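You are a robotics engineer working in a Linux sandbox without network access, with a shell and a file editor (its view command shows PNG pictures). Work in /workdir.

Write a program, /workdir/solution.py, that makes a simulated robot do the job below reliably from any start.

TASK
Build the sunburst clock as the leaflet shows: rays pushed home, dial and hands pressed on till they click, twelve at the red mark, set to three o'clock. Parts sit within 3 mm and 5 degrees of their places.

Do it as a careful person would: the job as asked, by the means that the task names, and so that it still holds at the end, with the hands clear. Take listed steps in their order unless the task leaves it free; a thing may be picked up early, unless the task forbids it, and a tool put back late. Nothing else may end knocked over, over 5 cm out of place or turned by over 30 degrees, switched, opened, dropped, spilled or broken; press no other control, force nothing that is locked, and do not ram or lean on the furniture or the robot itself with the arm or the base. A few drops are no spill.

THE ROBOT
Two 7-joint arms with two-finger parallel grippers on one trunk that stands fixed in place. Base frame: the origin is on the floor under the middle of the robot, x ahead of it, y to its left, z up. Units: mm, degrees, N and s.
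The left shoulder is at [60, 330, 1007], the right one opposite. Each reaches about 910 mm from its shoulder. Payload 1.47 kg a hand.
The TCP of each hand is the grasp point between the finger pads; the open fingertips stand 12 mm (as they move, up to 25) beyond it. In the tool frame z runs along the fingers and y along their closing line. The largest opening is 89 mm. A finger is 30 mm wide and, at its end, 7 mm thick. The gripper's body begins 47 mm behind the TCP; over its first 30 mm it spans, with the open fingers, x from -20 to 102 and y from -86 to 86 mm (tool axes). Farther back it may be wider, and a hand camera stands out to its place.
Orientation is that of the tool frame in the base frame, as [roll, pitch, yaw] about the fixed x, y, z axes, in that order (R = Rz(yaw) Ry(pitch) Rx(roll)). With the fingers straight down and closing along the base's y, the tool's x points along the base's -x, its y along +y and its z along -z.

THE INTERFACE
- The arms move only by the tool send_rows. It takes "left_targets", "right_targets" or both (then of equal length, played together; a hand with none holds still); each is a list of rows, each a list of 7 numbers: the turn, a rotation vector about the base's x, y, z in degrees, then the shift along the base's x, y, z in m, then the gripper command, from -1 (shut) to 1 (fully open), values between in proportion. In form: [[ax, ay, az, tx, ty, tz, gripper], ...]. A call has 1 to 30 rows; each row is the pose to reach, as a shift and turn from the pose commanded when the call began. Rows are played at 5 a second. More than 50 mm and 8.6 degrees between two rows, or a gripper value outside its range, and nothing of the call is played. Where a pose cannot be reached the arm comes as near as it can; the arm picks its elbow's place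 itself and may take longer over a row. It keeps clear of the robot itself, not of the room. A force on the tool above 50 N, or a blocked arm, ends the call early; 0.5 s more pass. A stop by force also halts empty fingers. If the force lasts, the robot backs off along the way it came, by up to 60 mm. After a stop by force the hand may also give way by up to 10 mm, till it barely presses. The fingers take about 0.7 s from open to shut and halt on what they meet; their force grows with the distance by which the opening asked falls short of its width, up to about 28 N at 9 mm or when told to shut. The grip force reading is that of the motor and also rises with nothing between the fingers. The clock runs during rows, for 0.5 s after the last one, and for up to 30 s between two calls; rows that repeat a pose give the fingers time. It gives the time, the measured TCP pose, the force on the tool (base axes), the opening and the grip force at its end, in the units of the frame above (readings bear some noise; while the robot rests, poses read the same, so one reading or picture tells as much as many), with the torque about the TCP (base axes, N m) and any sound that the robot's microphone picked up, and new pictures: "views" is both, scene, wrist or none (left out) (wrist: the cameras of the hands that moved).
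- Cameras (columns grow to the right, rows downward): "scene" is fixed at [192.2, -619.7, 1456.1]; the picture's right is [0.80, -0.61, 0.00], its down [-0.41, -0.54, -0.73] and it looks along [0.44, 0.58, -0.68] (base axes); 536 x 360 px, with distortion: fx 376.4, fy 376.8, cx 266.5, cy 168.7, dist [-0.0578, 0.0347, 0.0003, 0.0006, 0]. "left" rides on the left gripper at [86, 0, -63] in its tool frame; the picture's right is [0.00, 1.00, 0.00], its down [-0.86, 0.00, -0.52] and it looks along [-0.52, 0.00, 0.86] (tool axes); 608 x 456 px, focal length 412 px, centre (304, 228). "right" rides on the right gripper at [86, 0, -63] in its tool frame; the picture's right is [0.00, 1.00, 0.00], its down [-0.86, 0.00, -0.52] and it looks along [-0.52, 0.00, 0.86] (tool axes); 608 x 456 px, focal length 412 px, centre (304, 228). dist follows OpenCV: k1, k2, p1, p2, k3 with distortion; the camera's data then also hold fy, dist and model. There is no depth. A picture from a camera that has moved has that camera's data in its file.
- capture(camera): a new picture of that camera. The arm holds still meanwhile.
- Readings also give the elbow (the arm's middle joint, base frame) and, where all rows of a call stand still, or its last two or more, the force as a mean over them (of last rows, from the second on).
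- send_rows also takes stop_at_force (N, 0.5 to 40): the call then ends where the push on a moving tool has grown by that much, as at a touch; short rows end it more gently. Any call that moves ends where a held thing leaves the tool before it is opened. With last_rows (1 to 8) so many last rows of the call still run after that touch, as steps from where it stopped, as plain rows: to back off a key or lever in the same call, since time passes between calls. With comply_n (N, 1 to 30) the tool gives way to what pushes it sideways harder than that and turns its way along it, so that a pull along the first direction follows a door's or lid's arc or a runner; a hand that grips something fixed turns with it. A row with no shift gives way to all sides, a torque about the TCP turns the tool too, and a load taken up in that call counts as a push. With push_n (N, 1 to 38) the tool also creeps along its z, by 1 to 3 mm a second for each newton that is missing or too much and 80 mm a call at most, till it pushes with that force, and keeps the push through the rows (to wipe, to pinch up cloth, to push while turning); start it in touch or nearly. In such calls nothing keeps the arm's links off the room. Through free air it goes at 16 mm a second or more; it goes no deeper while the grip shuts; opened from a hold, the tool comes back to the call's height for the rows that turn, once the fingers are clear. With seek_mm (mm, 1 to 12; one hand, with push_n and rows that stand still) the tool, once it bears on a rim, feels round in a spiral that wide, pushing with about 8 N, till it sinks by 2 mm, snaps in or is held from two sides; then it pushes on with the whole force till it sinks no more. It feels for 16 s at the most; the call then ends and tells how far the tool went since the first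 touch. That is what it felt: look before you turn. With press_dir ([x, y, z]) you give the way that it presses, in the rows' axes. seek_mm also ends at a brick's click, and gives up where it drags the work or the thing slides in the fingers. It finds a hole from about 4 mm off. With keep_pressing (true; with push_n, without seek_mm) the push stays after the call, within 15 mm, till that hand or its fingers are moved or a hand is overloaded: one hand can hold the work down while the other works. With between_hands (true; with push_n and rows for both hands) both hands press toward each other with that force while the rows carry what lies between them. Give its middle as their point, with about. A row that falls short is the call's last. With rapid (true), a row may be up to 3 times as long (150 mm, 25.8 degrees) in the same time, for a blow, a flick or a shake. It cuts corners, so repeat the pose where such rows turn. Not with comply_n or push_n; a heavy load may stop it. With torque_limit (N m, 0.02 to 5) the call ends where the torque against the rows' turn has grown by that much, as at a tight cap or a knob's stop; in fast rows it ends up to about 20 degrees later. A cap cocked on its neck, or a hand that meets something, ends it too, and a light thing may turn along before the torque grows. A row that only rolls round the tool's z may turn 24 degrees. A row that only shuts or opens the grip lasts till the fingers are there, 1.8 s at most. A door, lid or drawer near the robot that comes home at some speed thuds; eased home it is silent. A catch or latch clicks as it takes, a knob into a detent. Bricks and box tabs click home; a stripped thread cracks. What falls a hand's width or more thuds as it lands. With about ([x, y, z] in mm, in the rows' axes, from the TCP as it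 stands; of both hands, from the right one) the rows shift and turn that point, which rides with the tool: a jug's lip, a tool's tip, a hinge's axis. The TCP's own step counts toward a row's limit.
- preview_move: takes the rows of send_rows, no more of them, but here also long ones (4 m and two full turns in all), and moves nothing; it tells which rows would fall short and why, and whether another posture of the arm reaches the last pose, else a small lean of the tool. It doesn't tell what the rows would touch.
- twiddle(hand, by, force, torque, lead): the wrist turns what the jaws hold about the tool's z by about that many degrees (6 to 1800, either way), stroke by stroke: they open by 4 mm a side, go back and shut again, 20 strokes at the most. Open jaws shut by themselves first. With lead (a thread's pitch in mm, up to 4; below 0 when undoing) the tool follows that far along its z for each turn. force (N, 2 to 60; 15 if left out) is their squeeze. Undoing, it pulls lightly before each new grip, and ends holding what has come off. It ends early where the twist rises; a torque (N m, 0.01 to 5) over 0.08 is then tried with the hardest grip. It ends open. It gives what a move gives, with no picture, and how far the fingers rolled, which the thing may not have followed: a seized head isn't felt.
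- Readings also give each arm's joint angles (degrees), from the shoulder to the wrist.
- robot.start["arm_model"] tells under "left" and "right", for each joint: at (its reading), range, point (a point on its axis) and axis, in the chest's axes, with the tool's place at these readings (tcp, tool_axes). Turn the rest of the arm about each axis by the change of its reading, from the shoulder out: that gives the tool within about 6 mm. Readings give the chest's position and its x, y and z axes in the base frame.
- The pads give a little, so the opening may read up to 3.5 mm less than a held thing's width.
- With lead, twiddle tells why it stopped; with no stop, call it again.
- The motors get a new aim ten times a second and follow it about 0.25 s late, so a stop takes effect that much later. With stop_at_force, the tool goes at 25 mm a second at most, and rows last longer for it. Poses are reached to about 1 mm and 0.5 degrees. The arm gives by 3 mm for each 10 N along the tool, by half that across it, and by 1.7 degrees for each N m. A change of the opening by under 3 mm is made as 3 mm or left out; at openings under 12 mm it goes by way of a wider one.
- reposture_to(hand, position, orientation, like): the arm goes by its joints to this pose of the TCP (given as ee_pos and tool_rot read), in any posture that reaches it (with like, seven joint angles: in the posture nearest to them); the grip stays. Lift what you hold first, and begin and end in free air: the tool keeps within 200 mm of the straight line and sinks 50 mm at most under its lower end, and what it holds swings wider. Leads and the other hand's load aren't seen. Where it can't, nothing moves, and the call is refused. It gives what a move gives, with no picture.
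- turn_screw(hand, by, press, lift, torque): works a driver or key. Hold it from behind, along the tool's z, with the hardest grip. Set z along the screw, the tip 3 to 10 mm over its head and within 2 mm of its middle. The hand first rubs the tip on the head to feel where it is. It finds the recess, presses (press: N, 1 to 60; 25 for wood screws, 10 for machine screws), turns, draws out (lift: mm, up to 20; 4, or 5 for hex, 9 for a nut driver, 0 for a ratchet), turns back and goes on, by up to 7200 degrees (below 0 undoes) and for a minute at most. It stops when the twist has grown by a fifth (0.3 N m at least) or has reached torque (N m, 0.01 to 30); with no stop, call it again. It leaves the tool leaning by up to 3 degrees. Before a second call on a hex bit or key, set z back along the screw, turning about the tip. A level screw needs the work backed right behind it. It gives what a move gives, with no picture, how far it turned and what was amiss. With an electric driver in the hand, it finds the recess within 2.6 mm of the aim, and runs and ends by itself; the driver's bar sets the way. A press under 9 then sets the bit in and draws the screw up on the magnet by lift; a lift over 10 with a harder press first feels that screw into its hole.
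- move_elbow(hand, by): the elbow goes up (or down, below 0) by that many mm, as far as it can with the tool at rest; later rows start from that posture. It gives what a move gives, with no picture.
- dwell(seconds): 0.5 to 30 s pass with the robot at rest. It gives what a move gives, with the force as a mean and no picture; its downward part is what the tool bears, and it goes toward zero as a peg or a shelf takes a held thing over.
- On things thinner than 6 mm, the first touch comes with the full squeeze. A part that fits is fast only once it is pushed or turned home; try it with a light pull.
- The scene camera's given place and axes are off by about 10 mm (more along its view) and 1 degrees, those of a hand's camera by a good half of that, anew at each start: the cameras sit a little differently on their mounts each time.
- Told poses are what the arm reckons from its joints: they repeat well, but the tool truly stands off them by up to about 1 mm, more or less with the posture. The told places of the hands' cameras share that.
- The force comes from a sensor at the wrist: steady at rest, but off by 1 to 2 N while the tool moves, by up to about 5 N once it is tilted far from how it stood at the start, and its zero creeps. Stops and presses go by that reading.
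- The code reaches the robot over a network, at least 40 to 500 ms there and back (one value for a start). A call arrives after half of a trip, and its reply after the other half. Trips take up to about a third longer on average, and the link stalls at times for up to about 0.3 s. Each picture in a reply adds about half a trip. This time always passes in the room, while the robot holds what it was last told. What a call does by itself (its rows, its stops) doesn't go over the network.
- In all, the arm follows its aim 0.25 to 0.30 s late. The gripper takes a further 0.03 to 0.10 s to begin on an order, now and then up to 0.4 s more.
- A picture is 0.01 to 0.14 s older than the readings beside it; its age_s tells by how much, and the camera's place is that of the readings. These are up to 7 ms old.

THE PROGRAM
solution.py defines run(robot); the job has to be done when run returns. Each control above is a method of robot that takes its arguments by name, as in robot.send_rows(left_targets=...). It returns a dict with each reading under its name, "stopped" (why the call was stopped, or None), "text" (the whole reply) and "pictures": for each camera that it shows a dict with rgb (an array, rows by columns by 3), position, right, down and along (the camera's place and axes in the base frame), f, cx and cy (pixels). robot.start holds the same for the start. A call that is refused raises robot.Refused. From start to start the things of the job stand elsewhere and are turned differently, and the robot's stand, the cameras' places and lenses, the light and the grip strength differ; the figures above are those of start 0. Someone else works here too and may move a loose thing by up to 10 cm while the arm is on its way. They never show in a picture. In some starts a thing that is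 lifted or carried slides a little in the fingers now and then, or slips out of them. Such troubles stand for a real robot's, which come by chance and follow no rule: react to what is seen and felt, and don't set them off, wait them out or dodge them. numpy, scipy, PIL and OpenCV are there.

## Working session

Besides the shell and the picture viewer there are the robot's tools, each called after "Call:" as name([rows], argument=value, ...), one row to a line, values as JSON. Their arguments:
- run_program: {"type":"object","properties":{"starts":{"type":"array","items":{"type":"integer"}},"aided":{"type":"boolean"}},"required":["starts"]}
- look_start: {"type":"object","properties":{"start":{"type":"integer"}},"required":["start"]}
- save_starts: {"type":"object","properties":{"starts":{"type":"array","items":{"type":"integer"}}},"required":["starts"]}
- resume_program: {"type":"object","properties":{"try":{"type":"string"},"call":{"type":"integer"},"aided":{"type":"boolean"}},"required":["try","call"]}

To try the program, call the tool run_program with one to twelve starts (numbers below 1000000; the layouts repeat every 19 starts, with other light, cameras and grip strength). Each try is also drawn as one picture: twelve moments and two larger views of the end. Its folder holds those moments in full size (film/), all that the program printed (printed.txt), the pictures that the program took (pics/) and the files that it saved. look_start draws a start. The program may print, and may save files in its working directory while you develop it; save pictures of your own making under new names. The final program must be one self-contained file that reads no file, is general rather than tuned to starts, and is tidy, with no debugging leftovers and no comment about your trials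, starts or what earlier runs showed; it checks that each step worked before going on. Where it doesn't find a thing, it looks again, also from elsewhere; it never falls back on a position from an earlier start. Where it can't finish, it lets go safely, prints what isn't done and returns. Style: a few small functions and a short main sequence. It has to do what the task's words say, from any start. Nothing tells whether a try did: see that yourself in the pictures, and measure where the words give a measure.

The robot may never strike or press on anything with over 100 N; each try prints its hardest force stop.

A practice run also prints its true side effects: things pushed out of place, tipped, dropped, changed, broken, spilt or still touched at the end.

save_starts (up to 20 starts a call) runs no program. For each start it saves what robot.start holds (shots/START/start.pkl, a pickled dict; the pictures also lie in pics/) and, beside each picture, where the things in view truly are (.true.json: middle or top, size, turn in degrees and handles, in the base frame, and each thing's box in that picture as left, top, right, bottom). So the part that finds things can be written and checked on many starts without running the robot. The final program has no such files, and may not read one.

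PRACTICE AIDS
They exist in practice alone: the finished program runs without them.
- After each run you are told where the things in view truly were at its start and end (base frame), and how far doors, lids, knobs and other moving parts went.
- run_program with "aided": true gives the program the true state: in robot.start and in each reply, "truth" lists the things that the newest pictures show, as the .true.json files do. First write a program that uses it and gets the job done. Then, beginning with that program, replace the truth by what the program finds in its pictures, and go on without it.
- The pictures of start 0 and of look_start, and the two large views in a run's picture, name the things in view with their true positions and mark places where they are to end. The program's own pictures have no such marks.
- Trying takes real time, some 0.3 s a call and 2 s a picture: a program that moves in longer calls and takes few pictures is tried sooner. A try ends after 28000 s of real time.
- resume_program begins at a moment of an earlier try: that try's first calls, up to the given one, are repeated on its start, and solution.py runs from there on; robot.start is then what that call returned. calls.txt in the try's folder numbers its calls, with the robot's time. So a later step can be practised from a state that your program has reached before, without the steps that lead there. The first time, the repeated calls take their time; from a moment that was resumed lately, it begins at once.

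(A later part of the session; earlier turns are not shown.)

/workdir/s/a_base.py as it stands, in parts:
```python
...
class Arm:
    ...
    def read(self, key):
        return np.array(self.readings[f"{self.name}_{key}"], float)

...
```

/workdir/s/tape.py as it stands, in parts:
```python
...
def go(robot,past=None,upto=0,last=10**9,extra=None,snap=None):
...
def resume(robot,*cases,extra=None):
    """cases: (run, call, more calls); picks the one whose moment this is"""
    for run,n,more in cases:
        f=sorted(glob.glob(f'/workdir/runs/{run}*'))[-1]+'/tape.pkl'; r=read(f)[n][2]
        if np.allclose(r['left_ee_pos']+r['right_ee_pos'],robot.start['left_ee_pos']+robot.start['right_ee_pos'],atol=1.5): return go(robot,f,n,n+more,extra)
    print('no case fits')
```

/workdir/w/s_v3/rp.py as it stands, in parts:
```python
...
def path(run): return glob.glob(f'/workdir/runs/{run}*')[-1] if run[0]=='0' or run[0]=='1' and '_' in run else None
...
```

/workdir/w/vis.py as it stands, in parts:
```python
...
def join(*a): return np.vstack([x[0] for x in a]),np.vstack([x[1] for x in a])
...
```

```bash
cd /workdir/s; cat g_face.py z_main.py; cat tape.py hooks.py lg.sh
```

```text
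# ---------------------------------------------------------------- dial and hands

STEPS = {DIAL: 14.5, HOUR: 22.5, MINUTE: 28.5}      # over the drum: where each one's stage of the spindle ends
POINTING = {DIAL: 0, HOUR: -90, MINUTE: 0}          # from the red mark, at three o'clock


def on_spindle(job, kind, heading):
    return Pose(job.clock.place + kind.home * UP, spin(heading))


def see_face(job, arm):
    """Finds the clock with its dial on; the rays tell where the hidden mark is. Gives a view and the dial."""
    def showing(angle):
        rays = [in_socket(job, WALNUT, socket + angle).nudged(DROOP) for socket in SOCKETS[WALNUT]]
        return np.mean([view.agreement(WALNUT, ray) for ray in rays])

    view, dial = find(job, arm, DIAL, [job.clock.place], height=370)
    job.clock.place[:2] = dial.place[:2]
    dial = expect([view], DIAL, on_spindle(job, DIAL, dial.heading), (2, 2, 0.5, 0.2, 0.2, 1))
    job.clock.place[:2] = dial.place[:2]
    view.hide(job.clock(ring(68, 6, 32)[:, :3]))
    turned_by = max(np.arange(-30, 30, 0.5), key=showing)
    if showing(turned_by) < 0.35:
        raise Setback("the rays do not show round the dial")
    job.clock.axes = spin(job.clock.heading + turned_by)
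    return view, dial


def put_on(job, arm, kind, held, dial=None):
    """Lowers the part in the hand over the spindle, nearly to its seat."""
    heading = job.clock.heading + POINTING[kind]
    if kind is DIAL:
        heading = arm.outward(job.clock.place) - heading_of(held.inverse().axes[:, 0])

    def tool(height):
        return Pose(job.clock.place + height * UP, spin(heading)) @ held.inverse()

    above, entered = STEPS[MINUTE] + (6 if kind is DIAL else 4), STEPS[kind] - 2.7
    bring_over(job, arm, tool(above))
    for _ in range(2):
        view = arm.view()
        held = view.tool.inverse() @ expect([view], kind, view.tool @ held, (3, 3, 1, 2, 3, 8))
        if dial:
            dial = expect([view], DIAL, dial, (3, 3, 0.3, 0.1, 0.1, 2))
            job.clock.place[:2] = dial.place[:2]
        arm.ease(tool(above))
    offsets = [radius * along(a) for radius, count in ((0, 1), (1, 6), (2, 12)) for a in np.arange(count) * 360 / count]
    job.sounds.clear()
    if not arm.probe(tool(above), (entered - above) * UP, offsets):
        raise Setback(f"the {kind.name} does not slide onto the spindle")
    job.placed.append(kind)
    arm.source = None
    job.nudged.clear()
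    arm.ease(arm.pose.shifted((kind.home + (1.5 if kind is DIAL else 2.5) - entered) * UP))


def press(job, arm, limit, twist=0.0):
    """Presses straight down until it clicks or the force is reached, twists if asked, and eases off."""
    start, idle, heard = arm.tcp, arm.steady_force(), len(job.sounds)
    force, sent = np.zeros(3), np.zeros(3)
    slant = UP + 0.27 * along(arm.outward(start))       # the arm gives way in this direction
    while force[2] < limit and start[2] - arm.tcp[2] < 6 and sent[2] > -45 and not has_click(job.sounds[heard:]):
        step = at_height(0.3 * force, 0) - min(3.5, 1 + (limit - force[2]) / 3) * slant
        if not arm.play([(np.zeros(3), step * t) for t in (0.5, 1, 1, 1)]):
            raise Setback("the press was stopped")
        sent, force = sent + step, arm.read("wrist_force") - idle
    if twist:
        arm.play([(twist * t * UP, np.zeros(3)) for t in np.linspace(0, 1, int(abs(twist) / 4) + 3)])
    arm.play([(np.zeros(3), (arm.tcp - start - sent) * t) for t in (0.3, 0.6, 1, 1)])


def grip_hub(job, arm, kind, part, camera_side):
    """Takes a part that sits on the spindle, from straight above."""
    tool = grip_pose(job, kind, part, tool_axes(camera_side))
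    arm.opening = kind.opening
    arm.go(tool.shifted(35 * UP))
    close_on(arm, kind, tool)


def press_top(job, arm, kind, part):
    """Presses on a hand's hub with the fingertips."""
    arm.jaws(7 if kind is HOUR else 2)
    tool = Pose(part.place + (fingertip(arm.opening) + 9) * UP, tool_axes(part.heading))
    arm.go(tool.shifted(15 * UP))
    arm.feel(tool)
    press(job, arm, 38)


def set_right(job, arm, kind, part):
    """Turns a part on the spindle to where it must point and presses it on. True if nothing was left to do."""
    error, clicked = wrap(job.clock.heading + POINTING[kind] - part.heading), job.clicked(kind)
    if clicked and abs(error) < 3:
        return True
    if kind is not DIAL and abs(error) < 3:
        press_top(job, arm, kind, part)
    else:
        midway = arm.outward(part.place) - error / 2
        grip_hub(job, arm, kind, part, across_flats(part, midway) if kind is DIAL else midway + wrap(part.heading - midway, 180))
        if clicked:
            press(job, arm, 18, twist=error)
        else:
            arm.play([(error * t * UP, np.zeros(3)) for t in np.linspace(0, 1, int(abs(error) / 8) + 3)])
            if abs(error) < 10:
                press(job, arm, 38 if kind is DIAL else 18)
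    withdraw(job, arm, kind)
    return False


def fit_dial(job):
    """One step toward a dial that is pressed on with its twelve at the red mark. True once it is."""
    if DIAL in job.placed:
        arm = job.nearer_arm(job.clock.place)
        return set_right(job, arm, DIAL, see_face(job, arm)[1])
    arm = job.right
    with suppress(Setback):
        see_drum(job, arm)
    put_on(job, arm, DIAL, pick_up(job, arm, DIAL, *find(job, arm, DIAL)))
    withdraw(job, arm, DIAL)
    return False


def see_hand(job, arm, kind):
    """Finds a hand that sits on the spindle."""
    view = arm.look_down(job.clock.place, 220)
    dial = expect([view], DIAL, on_spindle(job, DIAL, job.clock.heading), (2, 2, 0.5, 0.2, 0.2, 3))
    job.clock.place[:2] = dial.place[:2]
    tried = [locate([view], kind, on_spindle(job, kind, job.clock.heading + POINTING[kind] + angle),
                    (0.5, 0.5, 0.3, 0.2, 0.2, 3), 1) for angle in range(-60, 61, 10)]
    guess = max(tried, key=lambda pose: pose.score + view.agreement(kind, pose, DARK))
    return expect([view], kind, guess, (1, 1, 0.3, 0.2, 0.2, 1))


def fit_hand(job, kind):
    """One step toward a hand that is pressed on and shows three o'clock. True once it is."""
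    def fits(view, pose):
        brass = view.colour(pose(ring(5.3, 8, 12)[:, :3]), YELLOW) > 0.2
        return brass == (kind is MINUTE) and apart(pose.place, job.clock.place) > 5

    arm = job.left
    dial = see_face(job, arm)[1]
    if kind in job.placed:
        return set_right(job, arm, kind, see_hand(job, arm, kind))
    put_on(job, arm, kind, pick_up(job, arm, kind, *find(job, arm, kind, wanted=fits, height=220)), dial)
    press(job, arm, 18)
    withdraw(job, arm, kind)
    return False


def check_over(job):
    """A last look at the rays and both hands. True if nothing had to be put right."""
    arm = job.nearer_arm(job.clock.place)
    view = see_face(job, arm)[0]
    states = {kind: inspect(job, view, kind) for kind in SOCKETS}
    if sum(map(len, states.values())) < 12:
        raise Setback("a ray is missing")
    return all_home(job, states, 2.0) and all(set_right(job, arm, kind, see_hand(job, arm, kind)) for kind in (HOUR, MINUTE))

# ---------------------------------------------------------------- the job


def get_ready(job):
    """Calibrates both cameras and picks the place to work at."""
    for arm in (job.right, job.left):
        if not arm.mount.any():
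            arm.partner.park()
            job.table = (calibrate(job, arm) + job.table) / 2 if arm.partner.mount.any() else calibrate(job, arm)
    choose_spot(job, *survey(job))
    return True


def persist(job, step, rounds):
    """Repeats a step until it reports that it is done; after a setback the hands let go first."""
    setbacks = 0
    for _ in range(rounds):
        try:
            if step():
                return True
        except (Setback, job.left.robot.Refused) as setback:
            print("Trying again:", setback)
            for arm in sorted((job.left, job.right), key=lambda arm: arm.tcp[2]):
                let_go(job, arm)
            setbacks += 1
            if setbacks == 10:
                break
    return False


def run(robot):
    job = Job(robot)
    steps = [("finding the drum", lambda: get_ready(job), 5),
             ("walnut rays", lambda: fit_rays(job, job.left, WALNUT), 40),
             ("brass rods", lambda: fit_rays(job, job.right, ROD), 50),
             ("dial", lambda: fit_dial(job), 12),
             ("hour hand", lambda: fit_hand(job, HOUR), 10),
             ("minute hand", lambda: fit_hand(job, MINUTE), 10),
             ("last check", lambda: check_over(job), 8)]
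    while steps and persist(job, *steps[0][1:]):
        steps.pop(0)
        job.left.park()
        job.right.park()
    for arm in (job.left, job.right):
        let_go(job, arm)
    print("Not done: " + ", ".join(step[0] for step in steps) if steps else "The clock is built.")
"""dev only: record / replay wrapper with logging"""
import pickle,glob,time,sys,os,re,traceback,functools
import numpy as np, cv2
class Stop(BaseException): pass
def pack(r):
    r=dict(r); r['pictures']={k:{**p,'rgb':cv2.imencode('.png',np.asarray(p['rgb'],np.uint8),[cv2.IMWRITE_PNG_COMPRESSION,1])[1]} for k,p in (r.get('pictures') or {}).items()}; return r
def unpack(r):
    r=dict(r); r['pictures']={k:{**p,'rgb':cv2.imdecode(p['rgb'],1)} for k,p in r['pictures'].items()}; return r
def read(f):
    out=[]
    with open(f,'rb') as h:
        while 1:
            try: out.append(pickle.load(h))
            except Exception: return out
class Tape:
    def __init__(s,robot,past=None,upto=0,last=10**9):
        s.robot=robot; s.past=read(past)[:upto+1] if past else []; s.n=0; s.last=last; s.truth=None
        s.Refused=robot.Refused if robot else type('Refused',(Exception,),{})
        s.out=open('tape.pkl','wb') if robot else None
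        s.start=unpack(s.past[0][2]) if s.past else robot.start
        if s.out: pickle.dump(s.past[0] if s.past else ('start',{},pack(s.start)),s.out)
    def call(s,name,**k):
        s.n+=1
        if s.n>s.last: raise Stop()
        if s.n<len(s.past):
            e=s.past[s.n]; r=unpack(e[2])
            if e[0]!=name or set(e[1])!=set(k): print('TAPE MISMATCH',s.n,name,list(k),list(e[1])); raise Stop()
        elif not s.robot: raise Stop()
        else:
            try: r=getattr(s.robot,name)(**k)
            except s.Refused as x: print('   ',s.n,'REFUSED',name,x); s.n-=1; raise
            e=(name,k,pack(r))
        if s.out: pickle.dump(e,s.out); s.out.flush()
        if r.get('truth') and r.get('pictures'): s.truth=r['truth']
        ex=[e[:170] for e in r['text'].split('chest axes')[-1].split('\n')[1:] if e.strip() and not re.match(r'(picture|left camera|right camera|truth)',e)]
        if r['stopped'] or r.get('heard') or 'short' in r['text']: print('   ',s.n,'!',(r['stopped'] or '')[:75],r.get('heard') or '',[e for e in ex if not e.startswith(('stopped','heard'))] or '')
        s.reply=r
        return r
    def __getattr__(s,name): return functools.partial(s.call,name)
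def program(tape,snap=None,extra=None):
    src=open(snap).read() if snap else ''.join(open(f).read() for f in sorted(glob.glob('/workdir/s/[a-z]_*.py')))
    if tape.out: open('all.txt','w').write(src)
    G={'__name__':'prog'}; import types; m=types.ModuleType('prog'); sys.modules['prog']=m; G=m.__dict__
    exec(compile(src,'all.py','exec'),G); G['T']=tape
    exec(open('/workdir/s/hooks.py').read(),G)
    if extra: exec(extra,G)
    return G
def go(robot,past=None,upto=0,last=10**9,extra=None,snap=None):
    real=sys.stdout
    if robot: sys.stdout=open('log.txt','w',buffering=1)
    t=Tape(robot,past,upto,last); G=program(t,snap,extra); t0=time.process_time()
    try: G['run'](t)
    except Stop: print('stopped at',t.n)
    except Exception: print(traceback.format_exc())
    print('calls',t.n,'cpu',round(time.process_time()-t0))
    if robot:
        sys.stdout=real; print(*[l[:110] for l in open('log.txt').read().split('\n') if re.match('Trying|Not done|The clock|Trace|calls|\\w*Error',l)][-8:],sep='\n')
    return G

def from_state(run,skip,placed='',clicked=''):
    """code that restores the job from an earlier log and skips the first steps"""
    return f'''
import re,glob
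_txt=open(glob.glob('/workdir/runs/{run}*/log.txt')[-1]).read(); _skip=[{skip}]; _persist=persist
def persist(job,step,rounds):
    if _skip[0]=={skip}:
        for m in re.findall(r'calibrate (\\w+) table (\\S+) mount (.*)',_txt): getattr(job,m[0]).mount=np.array(eval(m[2])); print('calibrate',m[0],'table',m[1],'mount',m[2])
        job.table=np.mean([float(t) for t in re.findall(r'calibrate \\w+ table (\\S+)',_txt)])
        m=re.findall(r'choose_spot \\[(.*)\\] walnut ray:(\\S+) brass rod:(\\S+)',_txt)[-1]; print('choose_spot [%s] walnut ray:%s brass rod:%s'%m)
        job.spot=np.array(m[0].split(),float); job.lanes={{WALNUT:int(m[1]),ROD:int(m[2])}}
        d=[p for k,p in map(tpose,T.start.get('truth') or []) if k is DRUM]
        job.clock=Pose(at_height(job.spot,754),d[0].axes if d else np.eye(3)); job.placed=[{placed}]
    _skip[0]-=1
    return _skip[0]>=0 or _persist(job,step,rounds)
'''

def resume(robot,*cases,extra=None):
    """cases: (run, call, more calls); picks the one whose moment this is"""
    for run,n,more in cases:
        f=sorted(glob.glob(f'/workdir/runs/{run}*'))[-1]+'/tape.pkl'; r=read(f)[n][2]
        if np.allclose(r['left_ee_pos']+r['right_ee_pos'],robot.start['left_ee_pos']+robot.start['right_ee_pos'],atol=1.5): return go(robot,f,n,n+more,extra)
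    print('no case fits')
np.set_printoptions(precision=1,suppress=True,linewidth=200)
SEEN=[]
def tpose(t):
    n=t['name']; c=np.array(t.get('centre',[0,0,0])); y=t.get('yaw',0)
    if n=='clock drum': return DRUM,Pose(at_height(c,754),spin(y+90))
    if n=='clock dial': return DIAL,Pose(c-[0,0,3],spin(y+90))
    if n=='walnut ray': return WALNUT,Pose(c-8*along(y),spin(y))
    if n=='brass rod': return ROD,Pose(c+6*along(y),spin(y))
    if n=='short hour hand': return HOUR,Pose(c-15.7*along(y)-[0,0,4],spin(y))
    if n=='long minute hand': return MINUTE,Pose(c-24.5*along(y+90)-[0,0,5],spin(y+90))
    return None,None
def vs(kind,p):
    ts=[q for k,q in map(tpose,T.truth or []) if k is (WALNUT if kind is ON_EDGE else kind)]
    if not ts: return ''
    t=min(ts,key=lambda t:apart(t.place,p.place)); return f'err {t.local(p.place)} {wrap(p.heading-t.heading):.1f}'
def show(x):
    if isinstance(x,Pose): return f'<{x.place} h{x.heading:.1f} t{tilt_of(x.axes[:,2]*np.sign(x.axes[2,2]))[:2]} s{x.score:.2f}>'
    if isinstance(x,(Kind,Arm)): return x.name
    if isinstance(x,float): return f'{x:.1f}'
    if isinstance(x,dict): return ' '.join(f'{show(k)}:{show(v)}' for k,v in x.items())
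    if isinstance(x,(tuple,list)): return ' '.join(show(v) for v in x)
    if isinstance(x,(View,Job)) or callable(x) or isinstance(x,np.ndarray) and x.size>9: return ''
    return str(x)
def log(name,after=None,args=True):
    f=globals().get(name)
    if not f: return
    def g(*a,**k):
        if not after: print(T.n,name,show(a) if args else '')
        r=f(*a,**k)
        if after: print(' ',T.n,name,after(r,*a))
        return r
    globals()[name]=g
_loc=locate
def locate(views,kind,guess,doubt,tries=3):
    p=_loc(views,kind,guess,doubt,tries)
    if tries>1 or sys._getframe(1).f_code.co_name=='inspect':
        if not T.out: SEEN.append((T.n,views,kind,p,guess))
        if tries>1: print('   ',T.n,'see',kind.name,show(p),'moved',guess.local(p.place),vs(kind,p))
    return p
import sys
for n in ('fit_ray','nudge_ray','turn_clock','fetch_ray','hold_both','start_tenon','push_home','fit_dial','fit_hand','press','put_on','set_right','press_top','slide_free','tip_over'): log(n)
log('way_out',lambda r,*a:str(r))
log('draw_aside',lambda r,j,a,rod,ax,sh:f'{sh} tcp {a.tcp} f {a.read("wrist_force")}')
log('calibrate',lambda r,j,a:f'{a.name} table {r:.1f} mount {np.round(a.mount,2).tolist()}')
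log('choose_spot',lambda r,j,*a:f'{j.spot} {show(j.lanes)}')
def tout(kind):
    tp=[tpose(t) for t in T.truth or []]; D=[p for k,p in tp if k is DRUM]
    return '' if not D else ' | true '+' '.join(f'{s}:{o:.1f}' for s,o in sorted((int(round((heading_of(p.place-D[0].place)-D[0].heading)/30)*30%360),apart(p.place,D[0].place)-kind.home) for k,p in tp if k is kind and apart(p.place,D[0].place)<122))
log('inspect',lambda r,j,v,k:show(r)+tout(k))
log('find',lambda r,j,a,k,*b:f'{k.name} {show(r)} {vs(k,r[1])}')
log('close_on',lambda r,a,k,*t:f'{a.name} {k.name} gap {a.gap} off {a.tcp-min(t,key=lambda t:np.linalg.norm(t.axes-a.pose.axes)).place} tilt {tilt_of(-a.pose.axes[:,2])[:2]} j {a.read("joint angles").round().astype(int)}')
_st=Arm.reposture
def st(s):
    n,j,p=T.n,s.read('joint angles'),s.tcp; _st(s)
    if T.n>n: print('   ',T.n,'reposture',s.name,p,j.round().astype(int),'>',s.read('joint angles').round().astype(int),s.tcp-p)
Arm.reposture=st
_sf=Arm.steady_force
def sf(s):
    f=_sf(s); print('   ',T.n,'force',f,'tcp',s.tcp,'| other',s.partner.read('wrist_force'),s.partner.tcp); return f
Arm.steady_force=sf
_play=Arm.play
def play(s,steps,**o):
    r=_play(s,steps,**o)
    if s.partner.name+'_targets' in o or 'push_n' in o: print('   ',T.n,'push',s.read('wrist_force'),s.tcp,'| other',s.partner.read('wrist_force'),s.partner.tcp)
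    return r
Arm.play=play
_pl2=Arm.play
def play2(s,steps,**o):
    r=_pl2(s,steps,**o)
    if sys._getframe(1).f_code.co_name=='press': print('   ',T.n,'pr',s.read('wrist_force'),s.tcp,s.gap)
    return r
Arm.play=play2
#!/bin/bash
# summary of runs: lg.sh 025
for d in /workdir/runs/$1*; do echo "== $d"; grep -nE "Trying|Not done|clock is|Trace|Error|calls|nudge_ray|press_top|thud|choose_spot" $d/log.txt | cut -c1-${2:-130} | head -${3:-25}; done
```

```bash
cd /workdir/s; cat > /tmp/t.py <<'E'
import sys; sys.path.insert(0,'/workdir/s')
import tape
tape.go(None,'/workdir/runs/031_start99/tape.pkl',355,extra='replace=lambda k,**kw:k')
E
cd /workdir/w; time python /tmp/t.py > /tmp/o.txt 2>&1; tail -25 /tmp/o.txt | cut -c1-200
```

```text
    325 see drum <[599.3 -23.8 754. ] h115.3 t[0. 0.] s0.89> moved [1.4 0.4 0. ] err [0.5 0.6 0. ] 0.3
    325 see walnut ray <[675.4  87.3 734.6] h54.6 t[-0.  0.] s0.92> moved [1.6 1.3 0. ] err [0.7 0.5 0.6] -0.4
  328 close_on left walnut ray gap 23.9 off [ 0.1  0.4 -0.3] tilt [-0.2 -0.2] j [25 52 -5 75  5 53 73]
328 start_tenon  left walnut ray 300 <[-0.4  0.  21.8] h0.0 t[ 0.3 -0. ] s0.00>
    331 see walnut ray <[674.1  83.5 741.3] h55.6 t[-0.  0.] s0.91> moved [-0.7 -0.  -0. ] err [-0.2  0.3  0.3] 0.6
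    333 force [ 0.3 -0.2 -0.3] tcp [671.1  80.2 762.8] | other [ 0.3 -0.7  0.2] [595.5 -30.9 785.3]
    335 force [ 0.4 -0.2 -0.4] tcp [666.   72.2 763. ] | other [-0.3 -0.6  0.3] [595.4 -30.9 785.3]
335 push_home  left walnut ray 300 <[-1.1  0.  21.8] h-0.5 t[ 0.3 -0. ] s0.00>
    337 push [ 6.   3.9 -1.3] [656.3  59.1 763.1] | other [-5.6 -5.9  3.4] [597.2 -29.2 785.8]
    338 push [ 1.5  2.  -0.2] [655.9  58.3 762.7] | other [-0.4 -1.   0.3] [595.9 -30.  785.3]
  345 find drum  <[599.8 -22.9 752.1] h116.0 t[-0.  0.] s0.97> err [ 1.1 -0.3 -1.9] 0.0
    345 see drum <[599.9 -22.9 754. ] h116.0 t[-0. -0.] s0.97> moved [-0.1 -0.  -0.1] err [ 1.  -0.3 -0. ] -0.0
  345 inspect 0:0.2 60:-1.1 120:1.3 180:0.1 300:0.4 | true 0:0.5 60:-0.6 120:-0.3 180:0.4 300:0.5
  345 inspect  | true 
345 turn_clock  left 59.0
    347 see drum <[600.  -23.3 753.9] h115.9 t[-0. -0.] s0.98> moved [-0.4  0.  -0.2] err [ 0.6 -0.3 -0.1] -0.1
  350 close_on left drum gap 10.1 off [-0.2 -0.   0.2] tilt [-18.2  -9.2] j [ 15  38  17 104   3  23 -38]
  355 find drum  <[599.9 -24.2 752.3] h174.9 t[-0. -0.] s0.97> err [ 0.2 -0.8 -1.7] -0.1
    355 see drum <[600.  -24.2 754. ] h174.8 t[-0. -0.] s0.97> moved [-0.   0.  -0.1] err [ 0.1 -0.8 -0. ] -0.2
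  355 inspect 0:-0.1 60:0.5 120:0.4 180:0.5 300:0.4 | true 0:0.6 60:-0.8 120:-0.8 180:1.3 300:0.5
  355 inspect  | true 
355 fit_ray  left walnut ray 240
355 fetch_ray  left walnut ray 240
stopped at 356
calls 356 cpu 70
real	0m42.621s
user	1m8.817s
sys	0m2.584s
```

```bash
cd /workdir; cat > solution.py <<'E'
import sys
sys.path.insert(0,'/workdir/s')
import tape
def run(robot):
    tape.resume(robot,('031_start99',355,150),extra='replace=lambda k,**kw:k')
E
```

```text
(no output)
```

Call:
resume_program(try="031_start99", call=355, aided=true)

```text
start 99: the program ran to its end; ended at 1085 s after 150 calls; force stops 0; side effects: none; picture: runs/034_start99/film.png
truly, at the start (base frame, mm): clock drum middle [701.0, -39.0, 756.0], turned 151.0 degrees; walnut ray middle [565.0, 260.0, 752.0], turned -97.0 degrees; brass rod middle [537.0, -395.0, 750.0], turned -88.0 degrees; walnut ray middle [610.0, 254.0, 752.0], turned -97.0 degrees; brass rod middle [572.0, -394.0, 750.0], turned -88.0 degrees; walnut ray middle [656.0, 248.0, 752.0], turned -97.0 degrees; brass rod middle [683.0, -284.0, 737.0], turned 4.0 degrees; walnut ray middle [702.0, 243.0, 752.0], turned -97.0 degrees; brass rod middle [642.0, -392.0, 750.0], turned -88.0 degrees; walnut ray middle [747.0, 237.0, 752.0], turned -97.0 degrees; brass rod middle [841.0, -285.0, 737.0], turned 1.0 degrees; walnut ray middle [793.0, 231.0, 752.0], turned -97.0 degrees; brass rod middle [504.0, -461.0, 737.0], turned 87.0 degrees; clock dial middle [858.0, -468.0, 747.0], turned 54.0 degrees; short hour hand middle [638.0, 356.0, 742.0], turned -7.0 degrees; long minute hand middle [756.0, 340.0, 743.0], turned -97.0 degrees
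truly, at the end (base frame, mm): clock drum middle [600.0, -23.0, 756.0], turned 165.0 degrees; walnut ray middle [627.0, 81.0, 738.0], turned 76.0 degrees; brass rod middle [691.0, -47.0, 740.0], turned -14.0 degrees; walnut ray middle [703.0, 3.0, 740.0], turned 13.0 degrees; brass rod middle [572.0, -394.0, 750.0], turned -88.0 degrees; walnut ray middle [674.0, -99.0, 738.0], turned -46.0 degrees; brass rod middle [683.0, -284.0, 737.0], turned 4.0 degrees; walnut ray middle [571.0, -125.0, 739.0], turned -106.0 degrees; brass rod middle [642.0, -392.0, 750.0], turned -88.0 degrees; walnut ray middle [526.0, 53.0, 738.0], turned 134.0 degrees; brass rod middle [841.0, -285.0, 737.0], turned 1.0 degrees; walnut ray middle [497.0, -49.0, 740.0], turned -166.0 degrees; brass rod middle [504.0, -461.0, 737.0], turned 87.0 degrees; clock dial middle [858.0, -468.0, 747.0], turned 54.0 degrees; short hour hand middle [638.0, 356.0, 742.0], turned -7.0 degrees; long minute hand middle [756.0, 340.0, 743.0], turned -97.0 degrees
Trying again: the left hand did not get where it was sent
Trying again: no walnut ray is in sight
calls 506 cpu 99
```

```bash
cd /workdir; awk '/^355 fetch_ray/{p=1} p' runs/034_start99/log.txt | cut -c1-170 | head -50
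```

```text
355 fetch_ray  left walnut ray 240
    359 reposture left [ 623.8  480.2 1101.8] [ 62  -7 -76 108   2  44 -17] > [ -8  -1 -10 108  12  45 -24] [-0.1  0.  -0.4]
380 tip_over  left
  384 find walnut ray on its edge  <[749.4 236.6 754.1] h-90.9 t[-0.2  0. ] s0.88> err [ 1.4  0.2 -2.9] 0.1
    386 see walnut ray on its edge <[749.4 239.5 750.5] h-90.9 t[ 1.8 -0.4] s0.86> moved [-2.9  0.  -3.6] err [-1.5  0.3 -6.5] 0.1
  388 close_on left walnut ray on its edge gap 9.2 off [-0.5 -0.7  0.4] tilt [ 2.1 -0.6] j [ -2  61  18  58 -20  63 -74]
Trying again: no walnut ray is in sight
  401 find drum  <[600.1 -23.8 752. ] h174.8 t[-0. -0.] s0.97> err [ 0.  -1.2 -2. ] -0.2
    401 see drum <[600.1 -23.8 754. ] h174.8 t[-0. -0.] s0.97> moved [-0.1  0.  -0.1] err [-0.  -1.2 -0. ] -0.2
  401 inspect 0:-0.1 60:0.3 120:0.1 180:0.3 300:0.4 | true 0:0.6 60:-0.8 120:-0.8 180:1.3 300:0.5
  401 inspect  | true 
401 fit_ray  left walnut ray 240
401 fetch_ray  left walnut ray 240
  405 find walnut ray  <[674.9  95.9 741.5] h54.6 t[ 0.3 -0.2] s0.81> err [ 2.  -0.5  7.5] 0.6
    407 see walnut ray <[674.6  95.8 736.6] h54.5 t[0.4 0.2] s0.86> moved [-0.3  0.2 -4.9] err [ 1.8 -0.3  2.6] 0.5
  409 close_on left walnut ray gap 23.9 off [ 0.9 -0.2 -0.3] tilt [0.3 0.4] j [17 52  6 74 -6 54 78]
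415 hold_both  left walnut ray <[676.7  84.9 734.5] h54.8 t[0. 0.] s0.00>
    418 see drum <[600.3 -24.7 754.2] h174.8 t[ 0. -0.] s0.96> moved [-0.2  0.8  0.1] err [-0.3 -0.3  0.2] -0.2
  421 close_on right drum gap 10.1 off [0.4 0.  0.1] tilt [ 16.2 -11.3] j [ 33  33  -5 110  30  22 128]
    422 see drum <[599.8 -24.3 754.1] h174.9 t[0. 0.] s0.91> moved [ 0.6 -0.4  0. ] err [ 0.3 -0.7  0.1] -0.1
    422 see walnut ray <[676.   85.1 734.6] h54.6 t[-0.1  0. ] s0.91> moved [-0.2  0.7  0.1] err [ 0.9 -0.1  0.6] -0.4
  425 close_on left walnut ray gap 23.9 off [ 0.8 -0.5  0.3] tilt [0.1 0. ] j [19 53  4 73 -4 54 78]
425 start_tenon  left walnut ray 240 <[-0.   0.  22.4] h-0.1 t[-0.1 -0.2] s0.00>
    428 see walnut ray <[674.4  82.3 741.3] h55.5 t[-0.  0.] s0.89> moved [-0.8  0.  -0. ] err [-0.2 -0.1 -0.7] 0.5
    430 force [ 0.4 -0.9 -0.4] tcp [672.6  78.4 763.7] | other [ 0.5 -0.6  0.3] [596.2 -30.8 785.3]
    432 force [ 0.1 -0.7 -0.3] tcp [667.5  71.  763.6] | other [ 1.  -0.4  0.3] [596.2 -30.8 785.3]
432 push_home  left walnut ray 240 <[-0.9 -0.  22.4] h-1.0 t[-0.1 -0.2] s0.00>
    434 push [ 5.1  4.1 -1. ] [657.8  57.7 763.7] | other [-4.7 -5.4  2.7] [598.2 -29.5 785.3]
    435 push [ 0.8  0.9 -0.8] [657.2  56.7 763.7] | other [ 1.1 -2.2  0. ] [597.  -30.2 785.3]
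  442 find drum  <[600.5 -23.1 751.9] h175.3 t[-0. -0.] s0.97> err [-0.5 -0.9 -2.1] 0.3
    442 see drum <[600.6 -23.1 754. ] h175.2 t[-0. -0.] s0.96> moved [-0.1  0.  -0.1] err [-0.5 -0.9 -0. ] 0.2
  442 inspect 0:-0.0 60:-1.4 120:0.1 180:0.1 240:-0.5 300:0.2 | true 0:-0.5 60:-0.6 120:-0.4 180:1.2 240:0.3 300:0.5
  442 inspect  | true 
  445 find drum  <[600.  -23.8 752.5] h175.2 t[-0. -0.] s0.97> err [ 0.1 -0.2 -1.5] 0.2
    445 see drum <[600.  -23.8 754. ] h175.2 t[-0. -0.] s0.96> moved [-0.   0.  -0.1] err [ 0.  -0.2 -0. ] 0.2
  445 inspect 0:0.3 60:-1.0 120:0.5 180:0.6 240:-0.3 300:0.6 | true 0:-0.5 60:-0.6 120:-0.4 180:1.2 240:0.3 300:0.5
  445 inspect  | true 
445 turn_clock  right 19.8
    447 see drum <[600.2 -24.1 754. ] h175.3 t[0. 0.] s0.96> moved [-0.3  0.2 -0.1] err [-0.2  0.1 -0. ] 0.3
  450 close_on right drum gap 10.1 off [-0.2  0.4 -0.1] tilt [  6.6 -19. ] j [ 29  32   0 113 -14  16  22]
  455 find drum  <[599.9 -23.3 752.4] h-164.9 t[ 0. -0.] s0.97> err [ 0.2  0.3 -1.6] 0.1
    455 see drum <[599.9 -23.3 754. ] h-164.9 t[-0. -0.] s0.97> moved [-0.   0.  -0.1] err [ 0.1  0.3 -0. ] 0.1
  455 inspect 0:-0.1 60:-1.1 120:0.4 180:0.4 240:-0.5 300:0.4 | true 0:0.5 60:-0.2 120:0.1 180:1.0 240:-0.2 300:-0.6
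  455 inspect  | true 
455 fit_ray  right brass rod 90
455 fetch_ray  right brass rod 90
  459 find brass rod  <[ 536.8 -402.   744.8] h-88.2 t[-1.2 -0.1] s0.92> err [ 1.  -0.4 -5.2] -0.2
    461 see brass rod <[ 537.1 -401.1  750.4] h-88.5 t[-1.4 -0. ] s0.85> moved [-0.8  0.3  5.6] err [ 0.1 -0.1  0.4] -0.5
  463 close_on right brass rod gap 12.4 off [-0.1 -0.   0. ] tilt [-1.2 -0.1] j [ 13  22 -21 126  12  34  72]
469 hold_both  right brass rod <[ 635.1 -153.6  737. ] h-74.9 t[-2.7 -0.7] s0.00>
```

```bash
cd /workdir; mkdir -p w/s_v4; cp s/[a-z]_*.py w/s_v4/; cat s/[a-z]_*.py > solution.py; python -m pyflakes solution.py 2>&1 | head; awk 'length>120' solution.py | wc -l; python -c "import ast;ast.parse(open('solution.py').read())"
```

```text
python3.13: No module named pyflakes
5
```

Call:
run_program(starts=[115,118,119], aided=false)

```text
start 115: the program ran to its end; ended at 1807 s after 873 calls; force stops 0; side effects: none; picture: runs/035_start115/film.png
truly, at the start (base frame, mm): clock drum middle [659.0, -94.0, 756.0], turned -173.0 degrees; walnut ray middle [564.0, 190.0, 752.0], turned -96.0 degrees; brass rod middle [538.0, -425.0, 750.0], turned -91.0 degrees; walnut ray middle [610.0, 185.0, 752.0], turned -96.0 degrees; brass rod middle [573.0, -425.0, 750.0], turned -91.0 degrees; walnut ray middle [656.0, 180.0, 752.0], turned -96.0 degrees; brass rod middle [608.0, -426.0, 750.0], turned -91.0 degrees; walnut ray middle [701.0, 175.0, 752.0], turned -96.0 degrees; brass rod middle [846.0, -346.0, 737.0], turned -6.0 degrees; walnut ray middle [747.0, 170.0, 752.0], turned -96.0 degrees; brass rod middle [550.0, -562.0, 737.0], turned -5.0 degrees; walnut ray middle [793.0, 165.0, 752.0], turned -96.0 degrees; brass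 rod middle [713.0, -428.0, 750.0], turned -91.0 degrees; clock dial middle [821.0, -475.0, 754.0], turned 16.0 degrees; short hour hand middle [636.0, 286.0, 742.0], turned -6.0 degrees; long minute hand middle [754.0, 274.0, 743.0], turned -96.0 degrees
truly, at the end (base frame, mm): walnut ray middle [637.0, 9.0, 740.0], turned 70.0 degrees; brass rod middle [691.0, -121.0, 740.0], turned -18.0 degrees; walnut ray middle [705.0, -72.0, 739.0], turned 10.0 degrees; brass rod middle [511.0, -57.0, 737.0], turned 158.0 degrees; walnut ray middle [670.0, -172.0, 739.0], turned -50.0 degrees; brass rod middle [583.0, 2.0, 740.0], turned 101.0 degrees; walnut ray middle [565.0, -191.0, 739.0], turned -110.0 degrees; brass rod middle [618.0, -183.0, 740.0], turned -80.0 degrees; walnut ray middle [496.0, -109.0, 738.0], turned -170.0 degrees; brass rod middle [530.0, -153.0, 740.0], turned -138.0 degrees; walnut ray middle [531.0, -10.0, 738.0], turned 131.0 degrees; brass rod middle [672.0, -28.0, 740.0], turned 42.0 degrees; clock dial middle [601.0, -90.0, 761.0], turned -140.0 degrees; short hour hand middle [589.0, -101.0, 773.0], turned -139.0 degrees; long minute hand middle [617.0, -109.0, 782.0], turned -140.0 degrees; rod rest middle [698.0, -434.0, 741.0], turned -91.0 degrees
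The clock is built.

start 118: the program ran to its end; ended at 2067 s after 977 calls; force stops 0; side effects: none; picture: runs/035_start118/film.png
truly, at the start (base frame, mm): clock drum middle [701.0, -39.0, 756.0], turned 151.0 degrees; walnut ray middle [565.0, 260.0, 752.0], turned -97.0 degrees; brass rod middle [537.0, -395.0, 750.0], turned -88.0 degrees; walnut ray middle [610.0, 254.0, 752.0], turned -97.0 degrees; brass rod middle [572.0, -394.0, 750.0], turned -88.0 degrees; walnut ray middle [656.0, 248.0, 752.0], turned -97.0 degrees; brass rod middle [683.0, -284.0, 737.0], turned 4.0 degrees; walnut ray middle [702.0, 243.0, 752.0], turned -97.0 degrees; brass rod middle [642.0, -392.0, 750.0], turned -88.0 degrees; walnut ray middle [747.0, 237.0, 752.0], turned -97.0 degrees; brass rod middle [841.0, -285.0, 737.0], turned 1.0 degrees; walnut ray middle [793.0, 231.0, 752.0], turned -97.0 degrees; brass rod middle [504.0, -461.0, 737.0], turned 87.0 degrees; clock dial middle [858.0, -468.0, 747.0], turned 54.0 degrees; short hour hand middle [638.0, 356.0, 742.0], turned -7.0 degrees; long minute hand middle [756.0, 340.0, 743.0], turned -97.0 degrees
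truly, at the end (base frame, mm): clock drum middle [606.0, -25.0, 756.0], turned 165.0 degrees; walnut ray middle [634.0, 78.0, 738.0], turned 75.0 degrees; brass rod middle [538.0, -91.0, 740.0], turned -136.0 degrees; walnut ray middle [709.0, 1.0, 739.0], turned 14.0 degrees; brass rod middle [514.0, 0.0, 740.0], turned 165.0 degrees; walnut ray middle [680.0, -101.0, 738.0], turned -45.0 degrees; brass rod middle [698.0, -51.0, 740.0], turned -15.0 degrees; walnut ray middle [577.0, -127.0, 739.0], turned -106.0 degrees; brass rod middle [582.0, 67.0, 740.0], turned 104.0 degrees; walnut ray middle [503.0, -51.0, 740.0], turned -167.0 degrees; brass rod middle [673.0, 42.0, 740.0], turned 45.0 degrees; walnut ray middle [531.0, 50.0, 739.0], turned 135.0 degrees; brass rod middle [629.0, -118.0, 740.0], turned -77.0 degrees; clock dial middle [606.0, -25.0, 761.0], turned 164.0 degrees; short hour hand middle [591.0, -21.0, 773.0], turned 164.0 degrees; long minute hand middle [599.0, -49.0, 782.0], turned 164.0 degrees
Trying again: the fingers missed the drum
The clock is built.

start 119: the program ran to its end; ended at 1826 s after 909 calls; force stops 0; side effects: none; picture: runs/035_start119/film.png
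truly, at the start (base frame, mm): clock drum middle [723.0, -159.0, 756.0], turned 117.0 degrees; walnut ray middle [560.0, 228.0, 752.0], turned -99.0 degrees; brass rod middle [541.0, -400.0, 750.0], turned -96.0 degrees; walnut ray middle [605.0, 220.0, 752.0], turned -99.0 degrees; brass rod middle [576.0, -404.0, 750.0], turned -96.0 degrees; walnut ray middle [651.0, 213.0, 752.0], turned -99.0 degrees; brass rod middle [611.0, -408.0, 750.0], turned -96.0 degrees; walnut ray middle [696.0, 205.0, 752.0], turned -99.0 degrees; brass rod middle [645.0, -412.0, 750.0], turned -96.0 degrees; walnut ray middle [742.0, 198.0, 752.0], turned -99.0 degrees; brass rod middle [595.0, -510.0, 737.0], turned 163.0 degrees; walnut ray middle [787.0, 190.0, 752.0], turned -99.0 degrees; brass rod middle [715.0, -420.0, 750.0], turned -96.0 degrees; clock dial middle [830.0, -503.0, 749.0], turned 2.0 degrees; short hour hand middle [637.0, 320.0, 742.0], turned -9.0 degrees; long minute hand middle [754.0, 301.0, 743.0], turned -99.0 degrees
truly, at the end (base frame, mm): clock drum middle [605.0, -65.0, 756.0], turned 162.0 degrees; walnut ray middle [637.0, 36.0, 738.0], turned 73.0 degrees; brass rod middle [696.0, -92.0, 740.0], turned -16.0 degrees; walnut ray middle [709.0, -44.0, 740.0], turned 11.0 degrees; brass rod middle [534.0, -127.0, 740.0], turned -140.0 degrees; walnut ray middle [676.0, -145.0, 738.0], turned -49.0 degrees; brass rod middle [585.0, 27.0, 740.0], turned 102.0 degrees; walnut ray middle [573.0, -166.0, 739.0], turned -108.0 degrees; brass rod middle [675.0, -2.0, 740.0], turned 42.0 degrees; walnut ray middle [501.0, -87.0, 740.0], turned -168.0 degrees; brass rod middle [515.0, -36.0, 740.0], turned 162.0 degrees; walnut ray middle [535.0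, 15.0, 738.0], turned 131.0 degrees; brass rod middle [625.0, -157.0, 740.0], turned -78.0 degrees; clock dial middle [605.0, -65.0, 761.0], turned 162.0 degrees; short hour hand middle [590.0, -60.0, 773.0], turned 162.0 degrees; long minute hand middle [597.0, -88.0, 782.0], turned 162.0 degrees
Trying again: the left hand did not get where it was sent
The clock is built.
```

```bash
cd /workdir; ls runs/035_start115 runs/035_start115/film | head -40; cat s/t8.py | head -30
```

```text
runs/035_start115:
calls.txt
film
film.png
pics
printed.txt
solution.py

runs/035_start115/film:
00_0s.png
01_54s.png
02_108s.png
03_175s.png
04_271s.png
05_414s.png
06_639s.png
07_788s.png
08_970s.png
09_1196s.png
10_1475s.png
11_1807s.png
import sys,tape,glob,numpy as np
np.set_printoptions(precision=1,suppress=True,linewidth=200)
d=sorted(glob.glob(f'/workdir/runs/{sys.argv[1]}*'))[-1]; t=tape.read(d+'/tape.pkl')
a,b=int(sys.argv[2]),int(sys.argv[3])
for n,e in enumerate(t):
    r=e[2]
    if not r['pictures'] or not r.get('truth') or not a<=n<=b: continue
    T=r['truth']; D=[x for x in T if x['name']=='clock drum']
    if not D: continue
    c=np.array(D[0]['centre']); y=D[0]['yaw']+90; o={}
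    for x in T:
        if x['name'] in('walnut ray','brass rod'):
            p=np.array(x['centre'])-c; rr=np.hypot(*p[:2]); ang=(np.degrees(np.arctan2(p[1],p[0]))-y+15)%360-15
            if rr<125: o[int(round(ang/30))*30]=rr-(106 if x['name'][0]=='w' else 96)
    print(n,c,round(y),' '.join(f'{k}:{v:.1f}' for k,v in sorted(o.items())))
```

View /workdir/runs/035_start115/film.png

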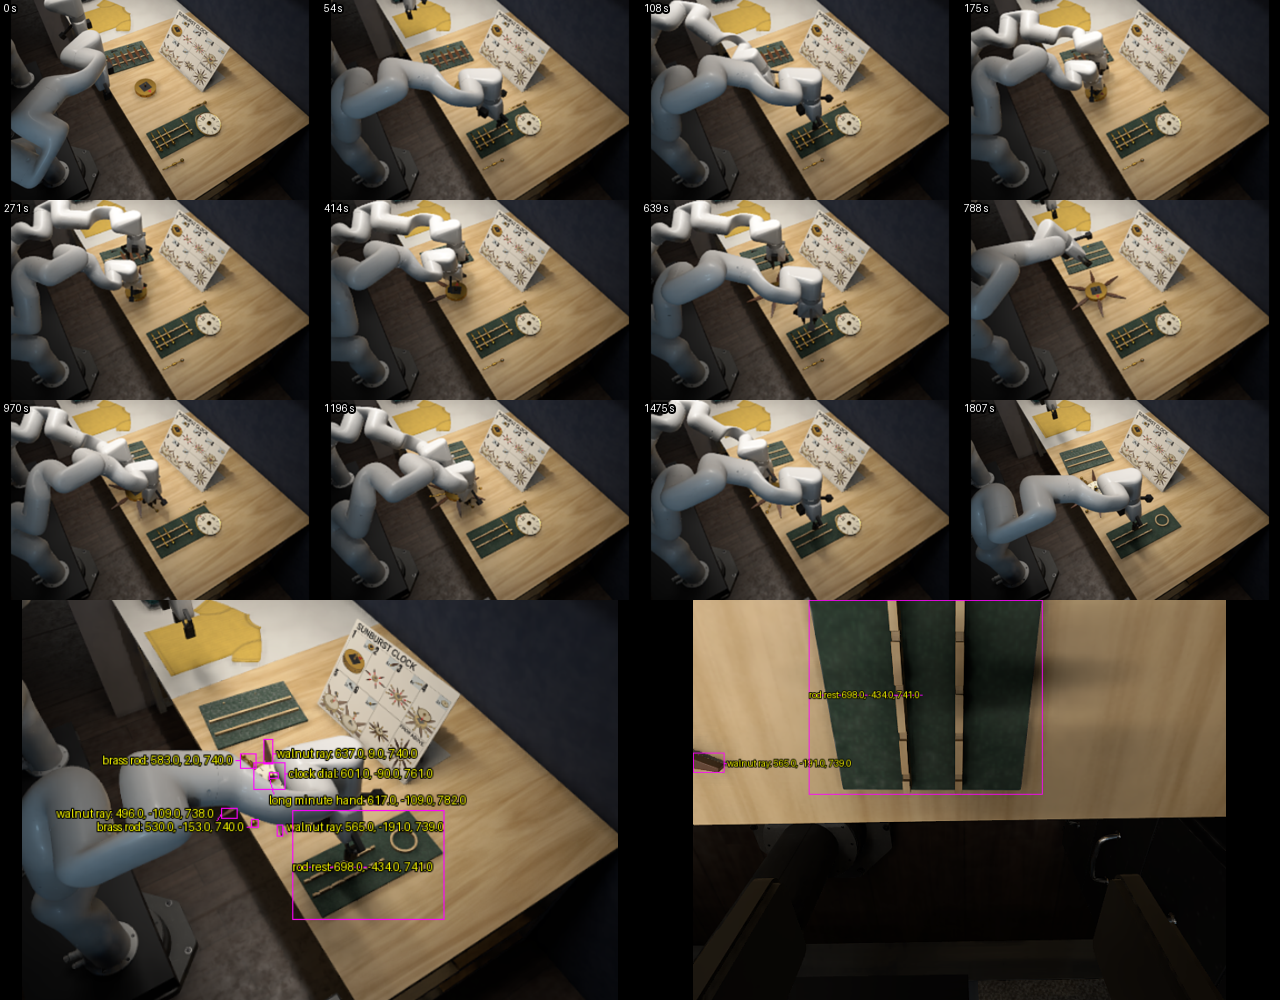

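```bash
cd /workdir/s; cat > t27.py <<'E'
import sys,tape,glob,numpy as np
np.set_printoptions(precision=1,suppress=True,linewidth=200)
for d in sorted(glob.glob(f'/workdir/runs/{sys.argv[1]}*')):
    t=tape.read(d+'/tape.pkl'); last=None; out=[]
    for n,e in enumerate(t):
        r=e[2]
        if not r['pictures'] or not r.get('truth'): continue
        T=r['truth']; D=[x for x in T if x['name']=='clock drum']
        if not D: continue
        c=np.array(D[0]['centre']); y=D[0]['yaw']+90; o={}
        for x in T:
            if x['name'] in('walnut ray','brass rod'):
                p=np.array(x['centre'])-c; rr=np.hypot(*p[:2]); ang=(np.degrees(np.arctan2(p[1],p[0]))-y+15)%360-15
                if rr<112: o[int(round(ang/30))*30]=(x['centre'][2]-741, c[0]+p[0]/rr*(141 if x['name'][0]=='b' else 174))
        if len(o)>=(1 if len(sys.argv)>2 else 12):
            s=' '.join(f'{k}:{v[0]:.0f}'+(f'({v[1]:.0f})' if v[1]<530 else '') for k,v in sorted(o.items()))
            if s!=last: out.append(f'{n} {c} {y:.0f} '+s)
            last=s
    print(d[14:],*(out if len(sys.argv)>2 else out[-1:]),sep='\n ')
E
python t27.py 031; python t27.py 032; python t27.py 028_start3; python -c "
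import tape
t=tape.read('/workdir/runs/031_start95/tape.pkl')
print([x for x in t[-1][2].get('truth') or t[0][2]['truth']][:3])"
```

```text
031_start100
031_start101
 909 [609.  -6. 756.] 134 0:-2(488) 30:-1(474) 60:-3(440) 90:-1(506) 120:-1 150:-1 180:-3 210:-1 240:-3 270:-1 300:-1 330:-1
031_start102
 917 [605.   1. 756.] -44 0:-2 30:-1 60:-3 90:-1 120:-1 150:-1 180:-3(480) 210:-4(469) 240:-3(437) 270:-1(505) 300:-1 330:-1
031_start104
031_start107
 1006 [600. -36. 756.] -47 0:-2 30:-1 60:-3 90:-1 120:-1 150:-1 180:-3(481) 210:-4(466) 240:-3(430) 270:-1(495) 300:-1 330:-1
031_start108
 961 [608. -11. 756.] 253 0:-2 30:-1 60:-3 90:-1 120:-1 150:-1 180:-3 210:-1 240:-3(490) 270:-2(474) 300:-1(439) 330:-1(503)
031_start109
 880 [600. -42. 756.] 193 0:-2(430) 30:-1(496) 60:-3 90:-1 120:-2 150:-1 180:-3 210:-1 240:-3 270:-1 300:-1(482) 330:-2(466)
031_start111
031_start95
 930 [601.   2. 756.] 255 0:-2 30:-1 60:-3 90:-1 120:-1 150:-1 180:-3 210:-1 240:-3(480) 270:-2(465) 300:-1(433) 330:-1(501)
031_start96
031_start97
 834 [605. -45. 756.] 73 0:-2 30:-1 60:-3(487) 90:-1(470) 120:-1(436) 150:-1(501) 180:-3 210:-1 240:-3 270:-1 300:-2 330:-1
031_start99
032_start100
032_start111
028_start3
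 989 [618. -66. 756.] -46 0:-2 30:-1 60:-2 90:-1 120:-2 150:-1 180:-3(497) 210:-4(482) 240:-2(450) 270:-1(518) 300:-1 330:-1
[{'name': 'clock drum', 'centre': [601.0, 2.0, 756.0], 'size': [124.0, 124.0, 52.0], 'yaw': 165.0, 'tilt': 0, 'foot_top_z': [730.0, 783.0]}, {'name': 'walnut ray', 'centre': [704.0, 27.0, 740.0], 'size': [136.0, 24.0, 9.0], 'yaw': 13.0, 'tilt': 2, 'foot_top_z': [733.0, 746.0]}, {'name': 'brass rod', 'centre': [534.0, -64.0, 740.0], 'size': [112.0, 18.0, 18.0], 'yaw': -136.0, 'tilt': 16, 'foot_top_z': [728.0, 752.0]}]
```

```bash
cd /workdir/s; cat > t28.py <<'E'
import sys,tape,glob,numpy as np
for d in sorted(glob.glob(f'/workdir/runs/{sys.argv[1]}*')):
    t=tape.read(d+'/tape.pkl'); o={}
    for n,e in enumerate(t):
        r=e[2]
        if not r['pictures'] or not r.get('truth') or (len(sys.argv)>2 and n>int(sys.argv[2])): continue
        T=r['truth']; D=[x for x in T if x['name']=='clock drum']
        if not D: continue
        c=np.array(D[0]['centre']); y=D[0]['yaw']+90
        for x in T:
            if x['name'] in('walnut ray','brass rod'):
                p=np.array(x['centre'])-c; rr=np.hypot(*p[:2]); ang=(np.degrees(np.arctan2(p[1],p[0]))-y+15)%360-15
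                if rr<112: o[int(round(ang/30))*30]=f"z{x['centre'][2]:.0f} t{x['tilt']} {x['foot_top_z'][0]:.0f}-{x['foot_top_z'][1]:.0f}"
    print(d[14:],*[f'{k}: {v};' for k,v in sorted(o.items()) if k%60==0 or k==210])
E
python t28.py 031_start95; python t28.py 031_start102; python t28.py 031_start107;python t28.py 031_start97; python t28.py 028_start3;  python t28.py 031_start97 350
```

```text
031_start95 0: z739 t2 732-746; 60: z738 t3 730-746; 120: z740 t2 733-746; 180: z738 t3 731-746; 210: z740 t163 728-752; 240: z738 t3 731-746; 300: z740 t2 733-746;
031_start102 0: z739 t2 732-746; 60: z738 t3 730-746; 120: z740 t2 733-746; 180: z738 t3 730-746; 210: z737 t45 720-755; 240: z738 t3 731-746; 300: z740 t2 733-746;
031_start107 0: z739 t2 732-746; 60: z738 t3 731-746; 120: z740 t2 733-746; 180: z738 t3 730-746; 210: z737 t105 722-753; 240: z738 t3 731-746; 300: z740 t2 733-746;
031_start97 0: z739 t2 732-746; 60: z738 t3 731-746; 120: z740 t2 733-746; 180: z738 t3 731-746; 210: z740 t3 729-751; 240: z738 t3 731-746; 300: z739 t2 733-746;
028_start3 0: z739 t2 732-746; 60: z739 t3 731-746; 120: z739 t2 733-746; 180: z738 t3 731-746; 210: z737 t16 721-753; 240: z739 t3 731-746; 300: z740 t2 733-746;
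031_start97 0: z739 t2 732-746; 120: z740 t2 733-746; 180: z739 t3 731-746; 240: z738 t3 731-746; 300: z739 t2 733-746;
```

```bash
cd /workdir/s; cat t23.py; ls ../runs | tail -32 | tr '\n' ' '
```

```text
from rp import *
import re
from scipy import ndimage
ims=[]
for run in sys.argv[1:]:
    R=Run(run); G=R.G; globals().update({k:v for k,v in G.items() if k[0]!='_' and k not in('R','G','run','np','sys')})
    txt=open(R.d+'/log.txt').read(); n=int(re.search(r'(\d+) choose_spot',txt)[1]); ns=R.pics(0,n)[-6:-1]
    job,_=R.job(n); job.clock=[p for k,p in map(tpose,R.T.truth) if k is DRUM][0]
    bare,rods=read_table(job,[R.view(i) for i in ns]); choose_spot(job,bare,rods)
    im=np.dstack([bare*120+(job.room>0)*135]*3).astype(np.uint8)[::-1,::-1]
    ims.append(cv2.resize(im,None,fx=1.7,fy=1.7,interpolation=0))
sheet(ims,3)
027_start11 027_start14 027_start15 027_start17 027_start4 028_start10 028_start11 028_start15 028_start17 028_start3 028_start8 029_start15 030_start17 031_start100 031_start101 031_start102 031_start104 031_start107 031_start108 031_start109 031_start111 031_start95 031_start96 031_start97 031_start99 032_start100 032_start111 033_start99 034_start99 035_start115 035_start118 035_start119 
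```

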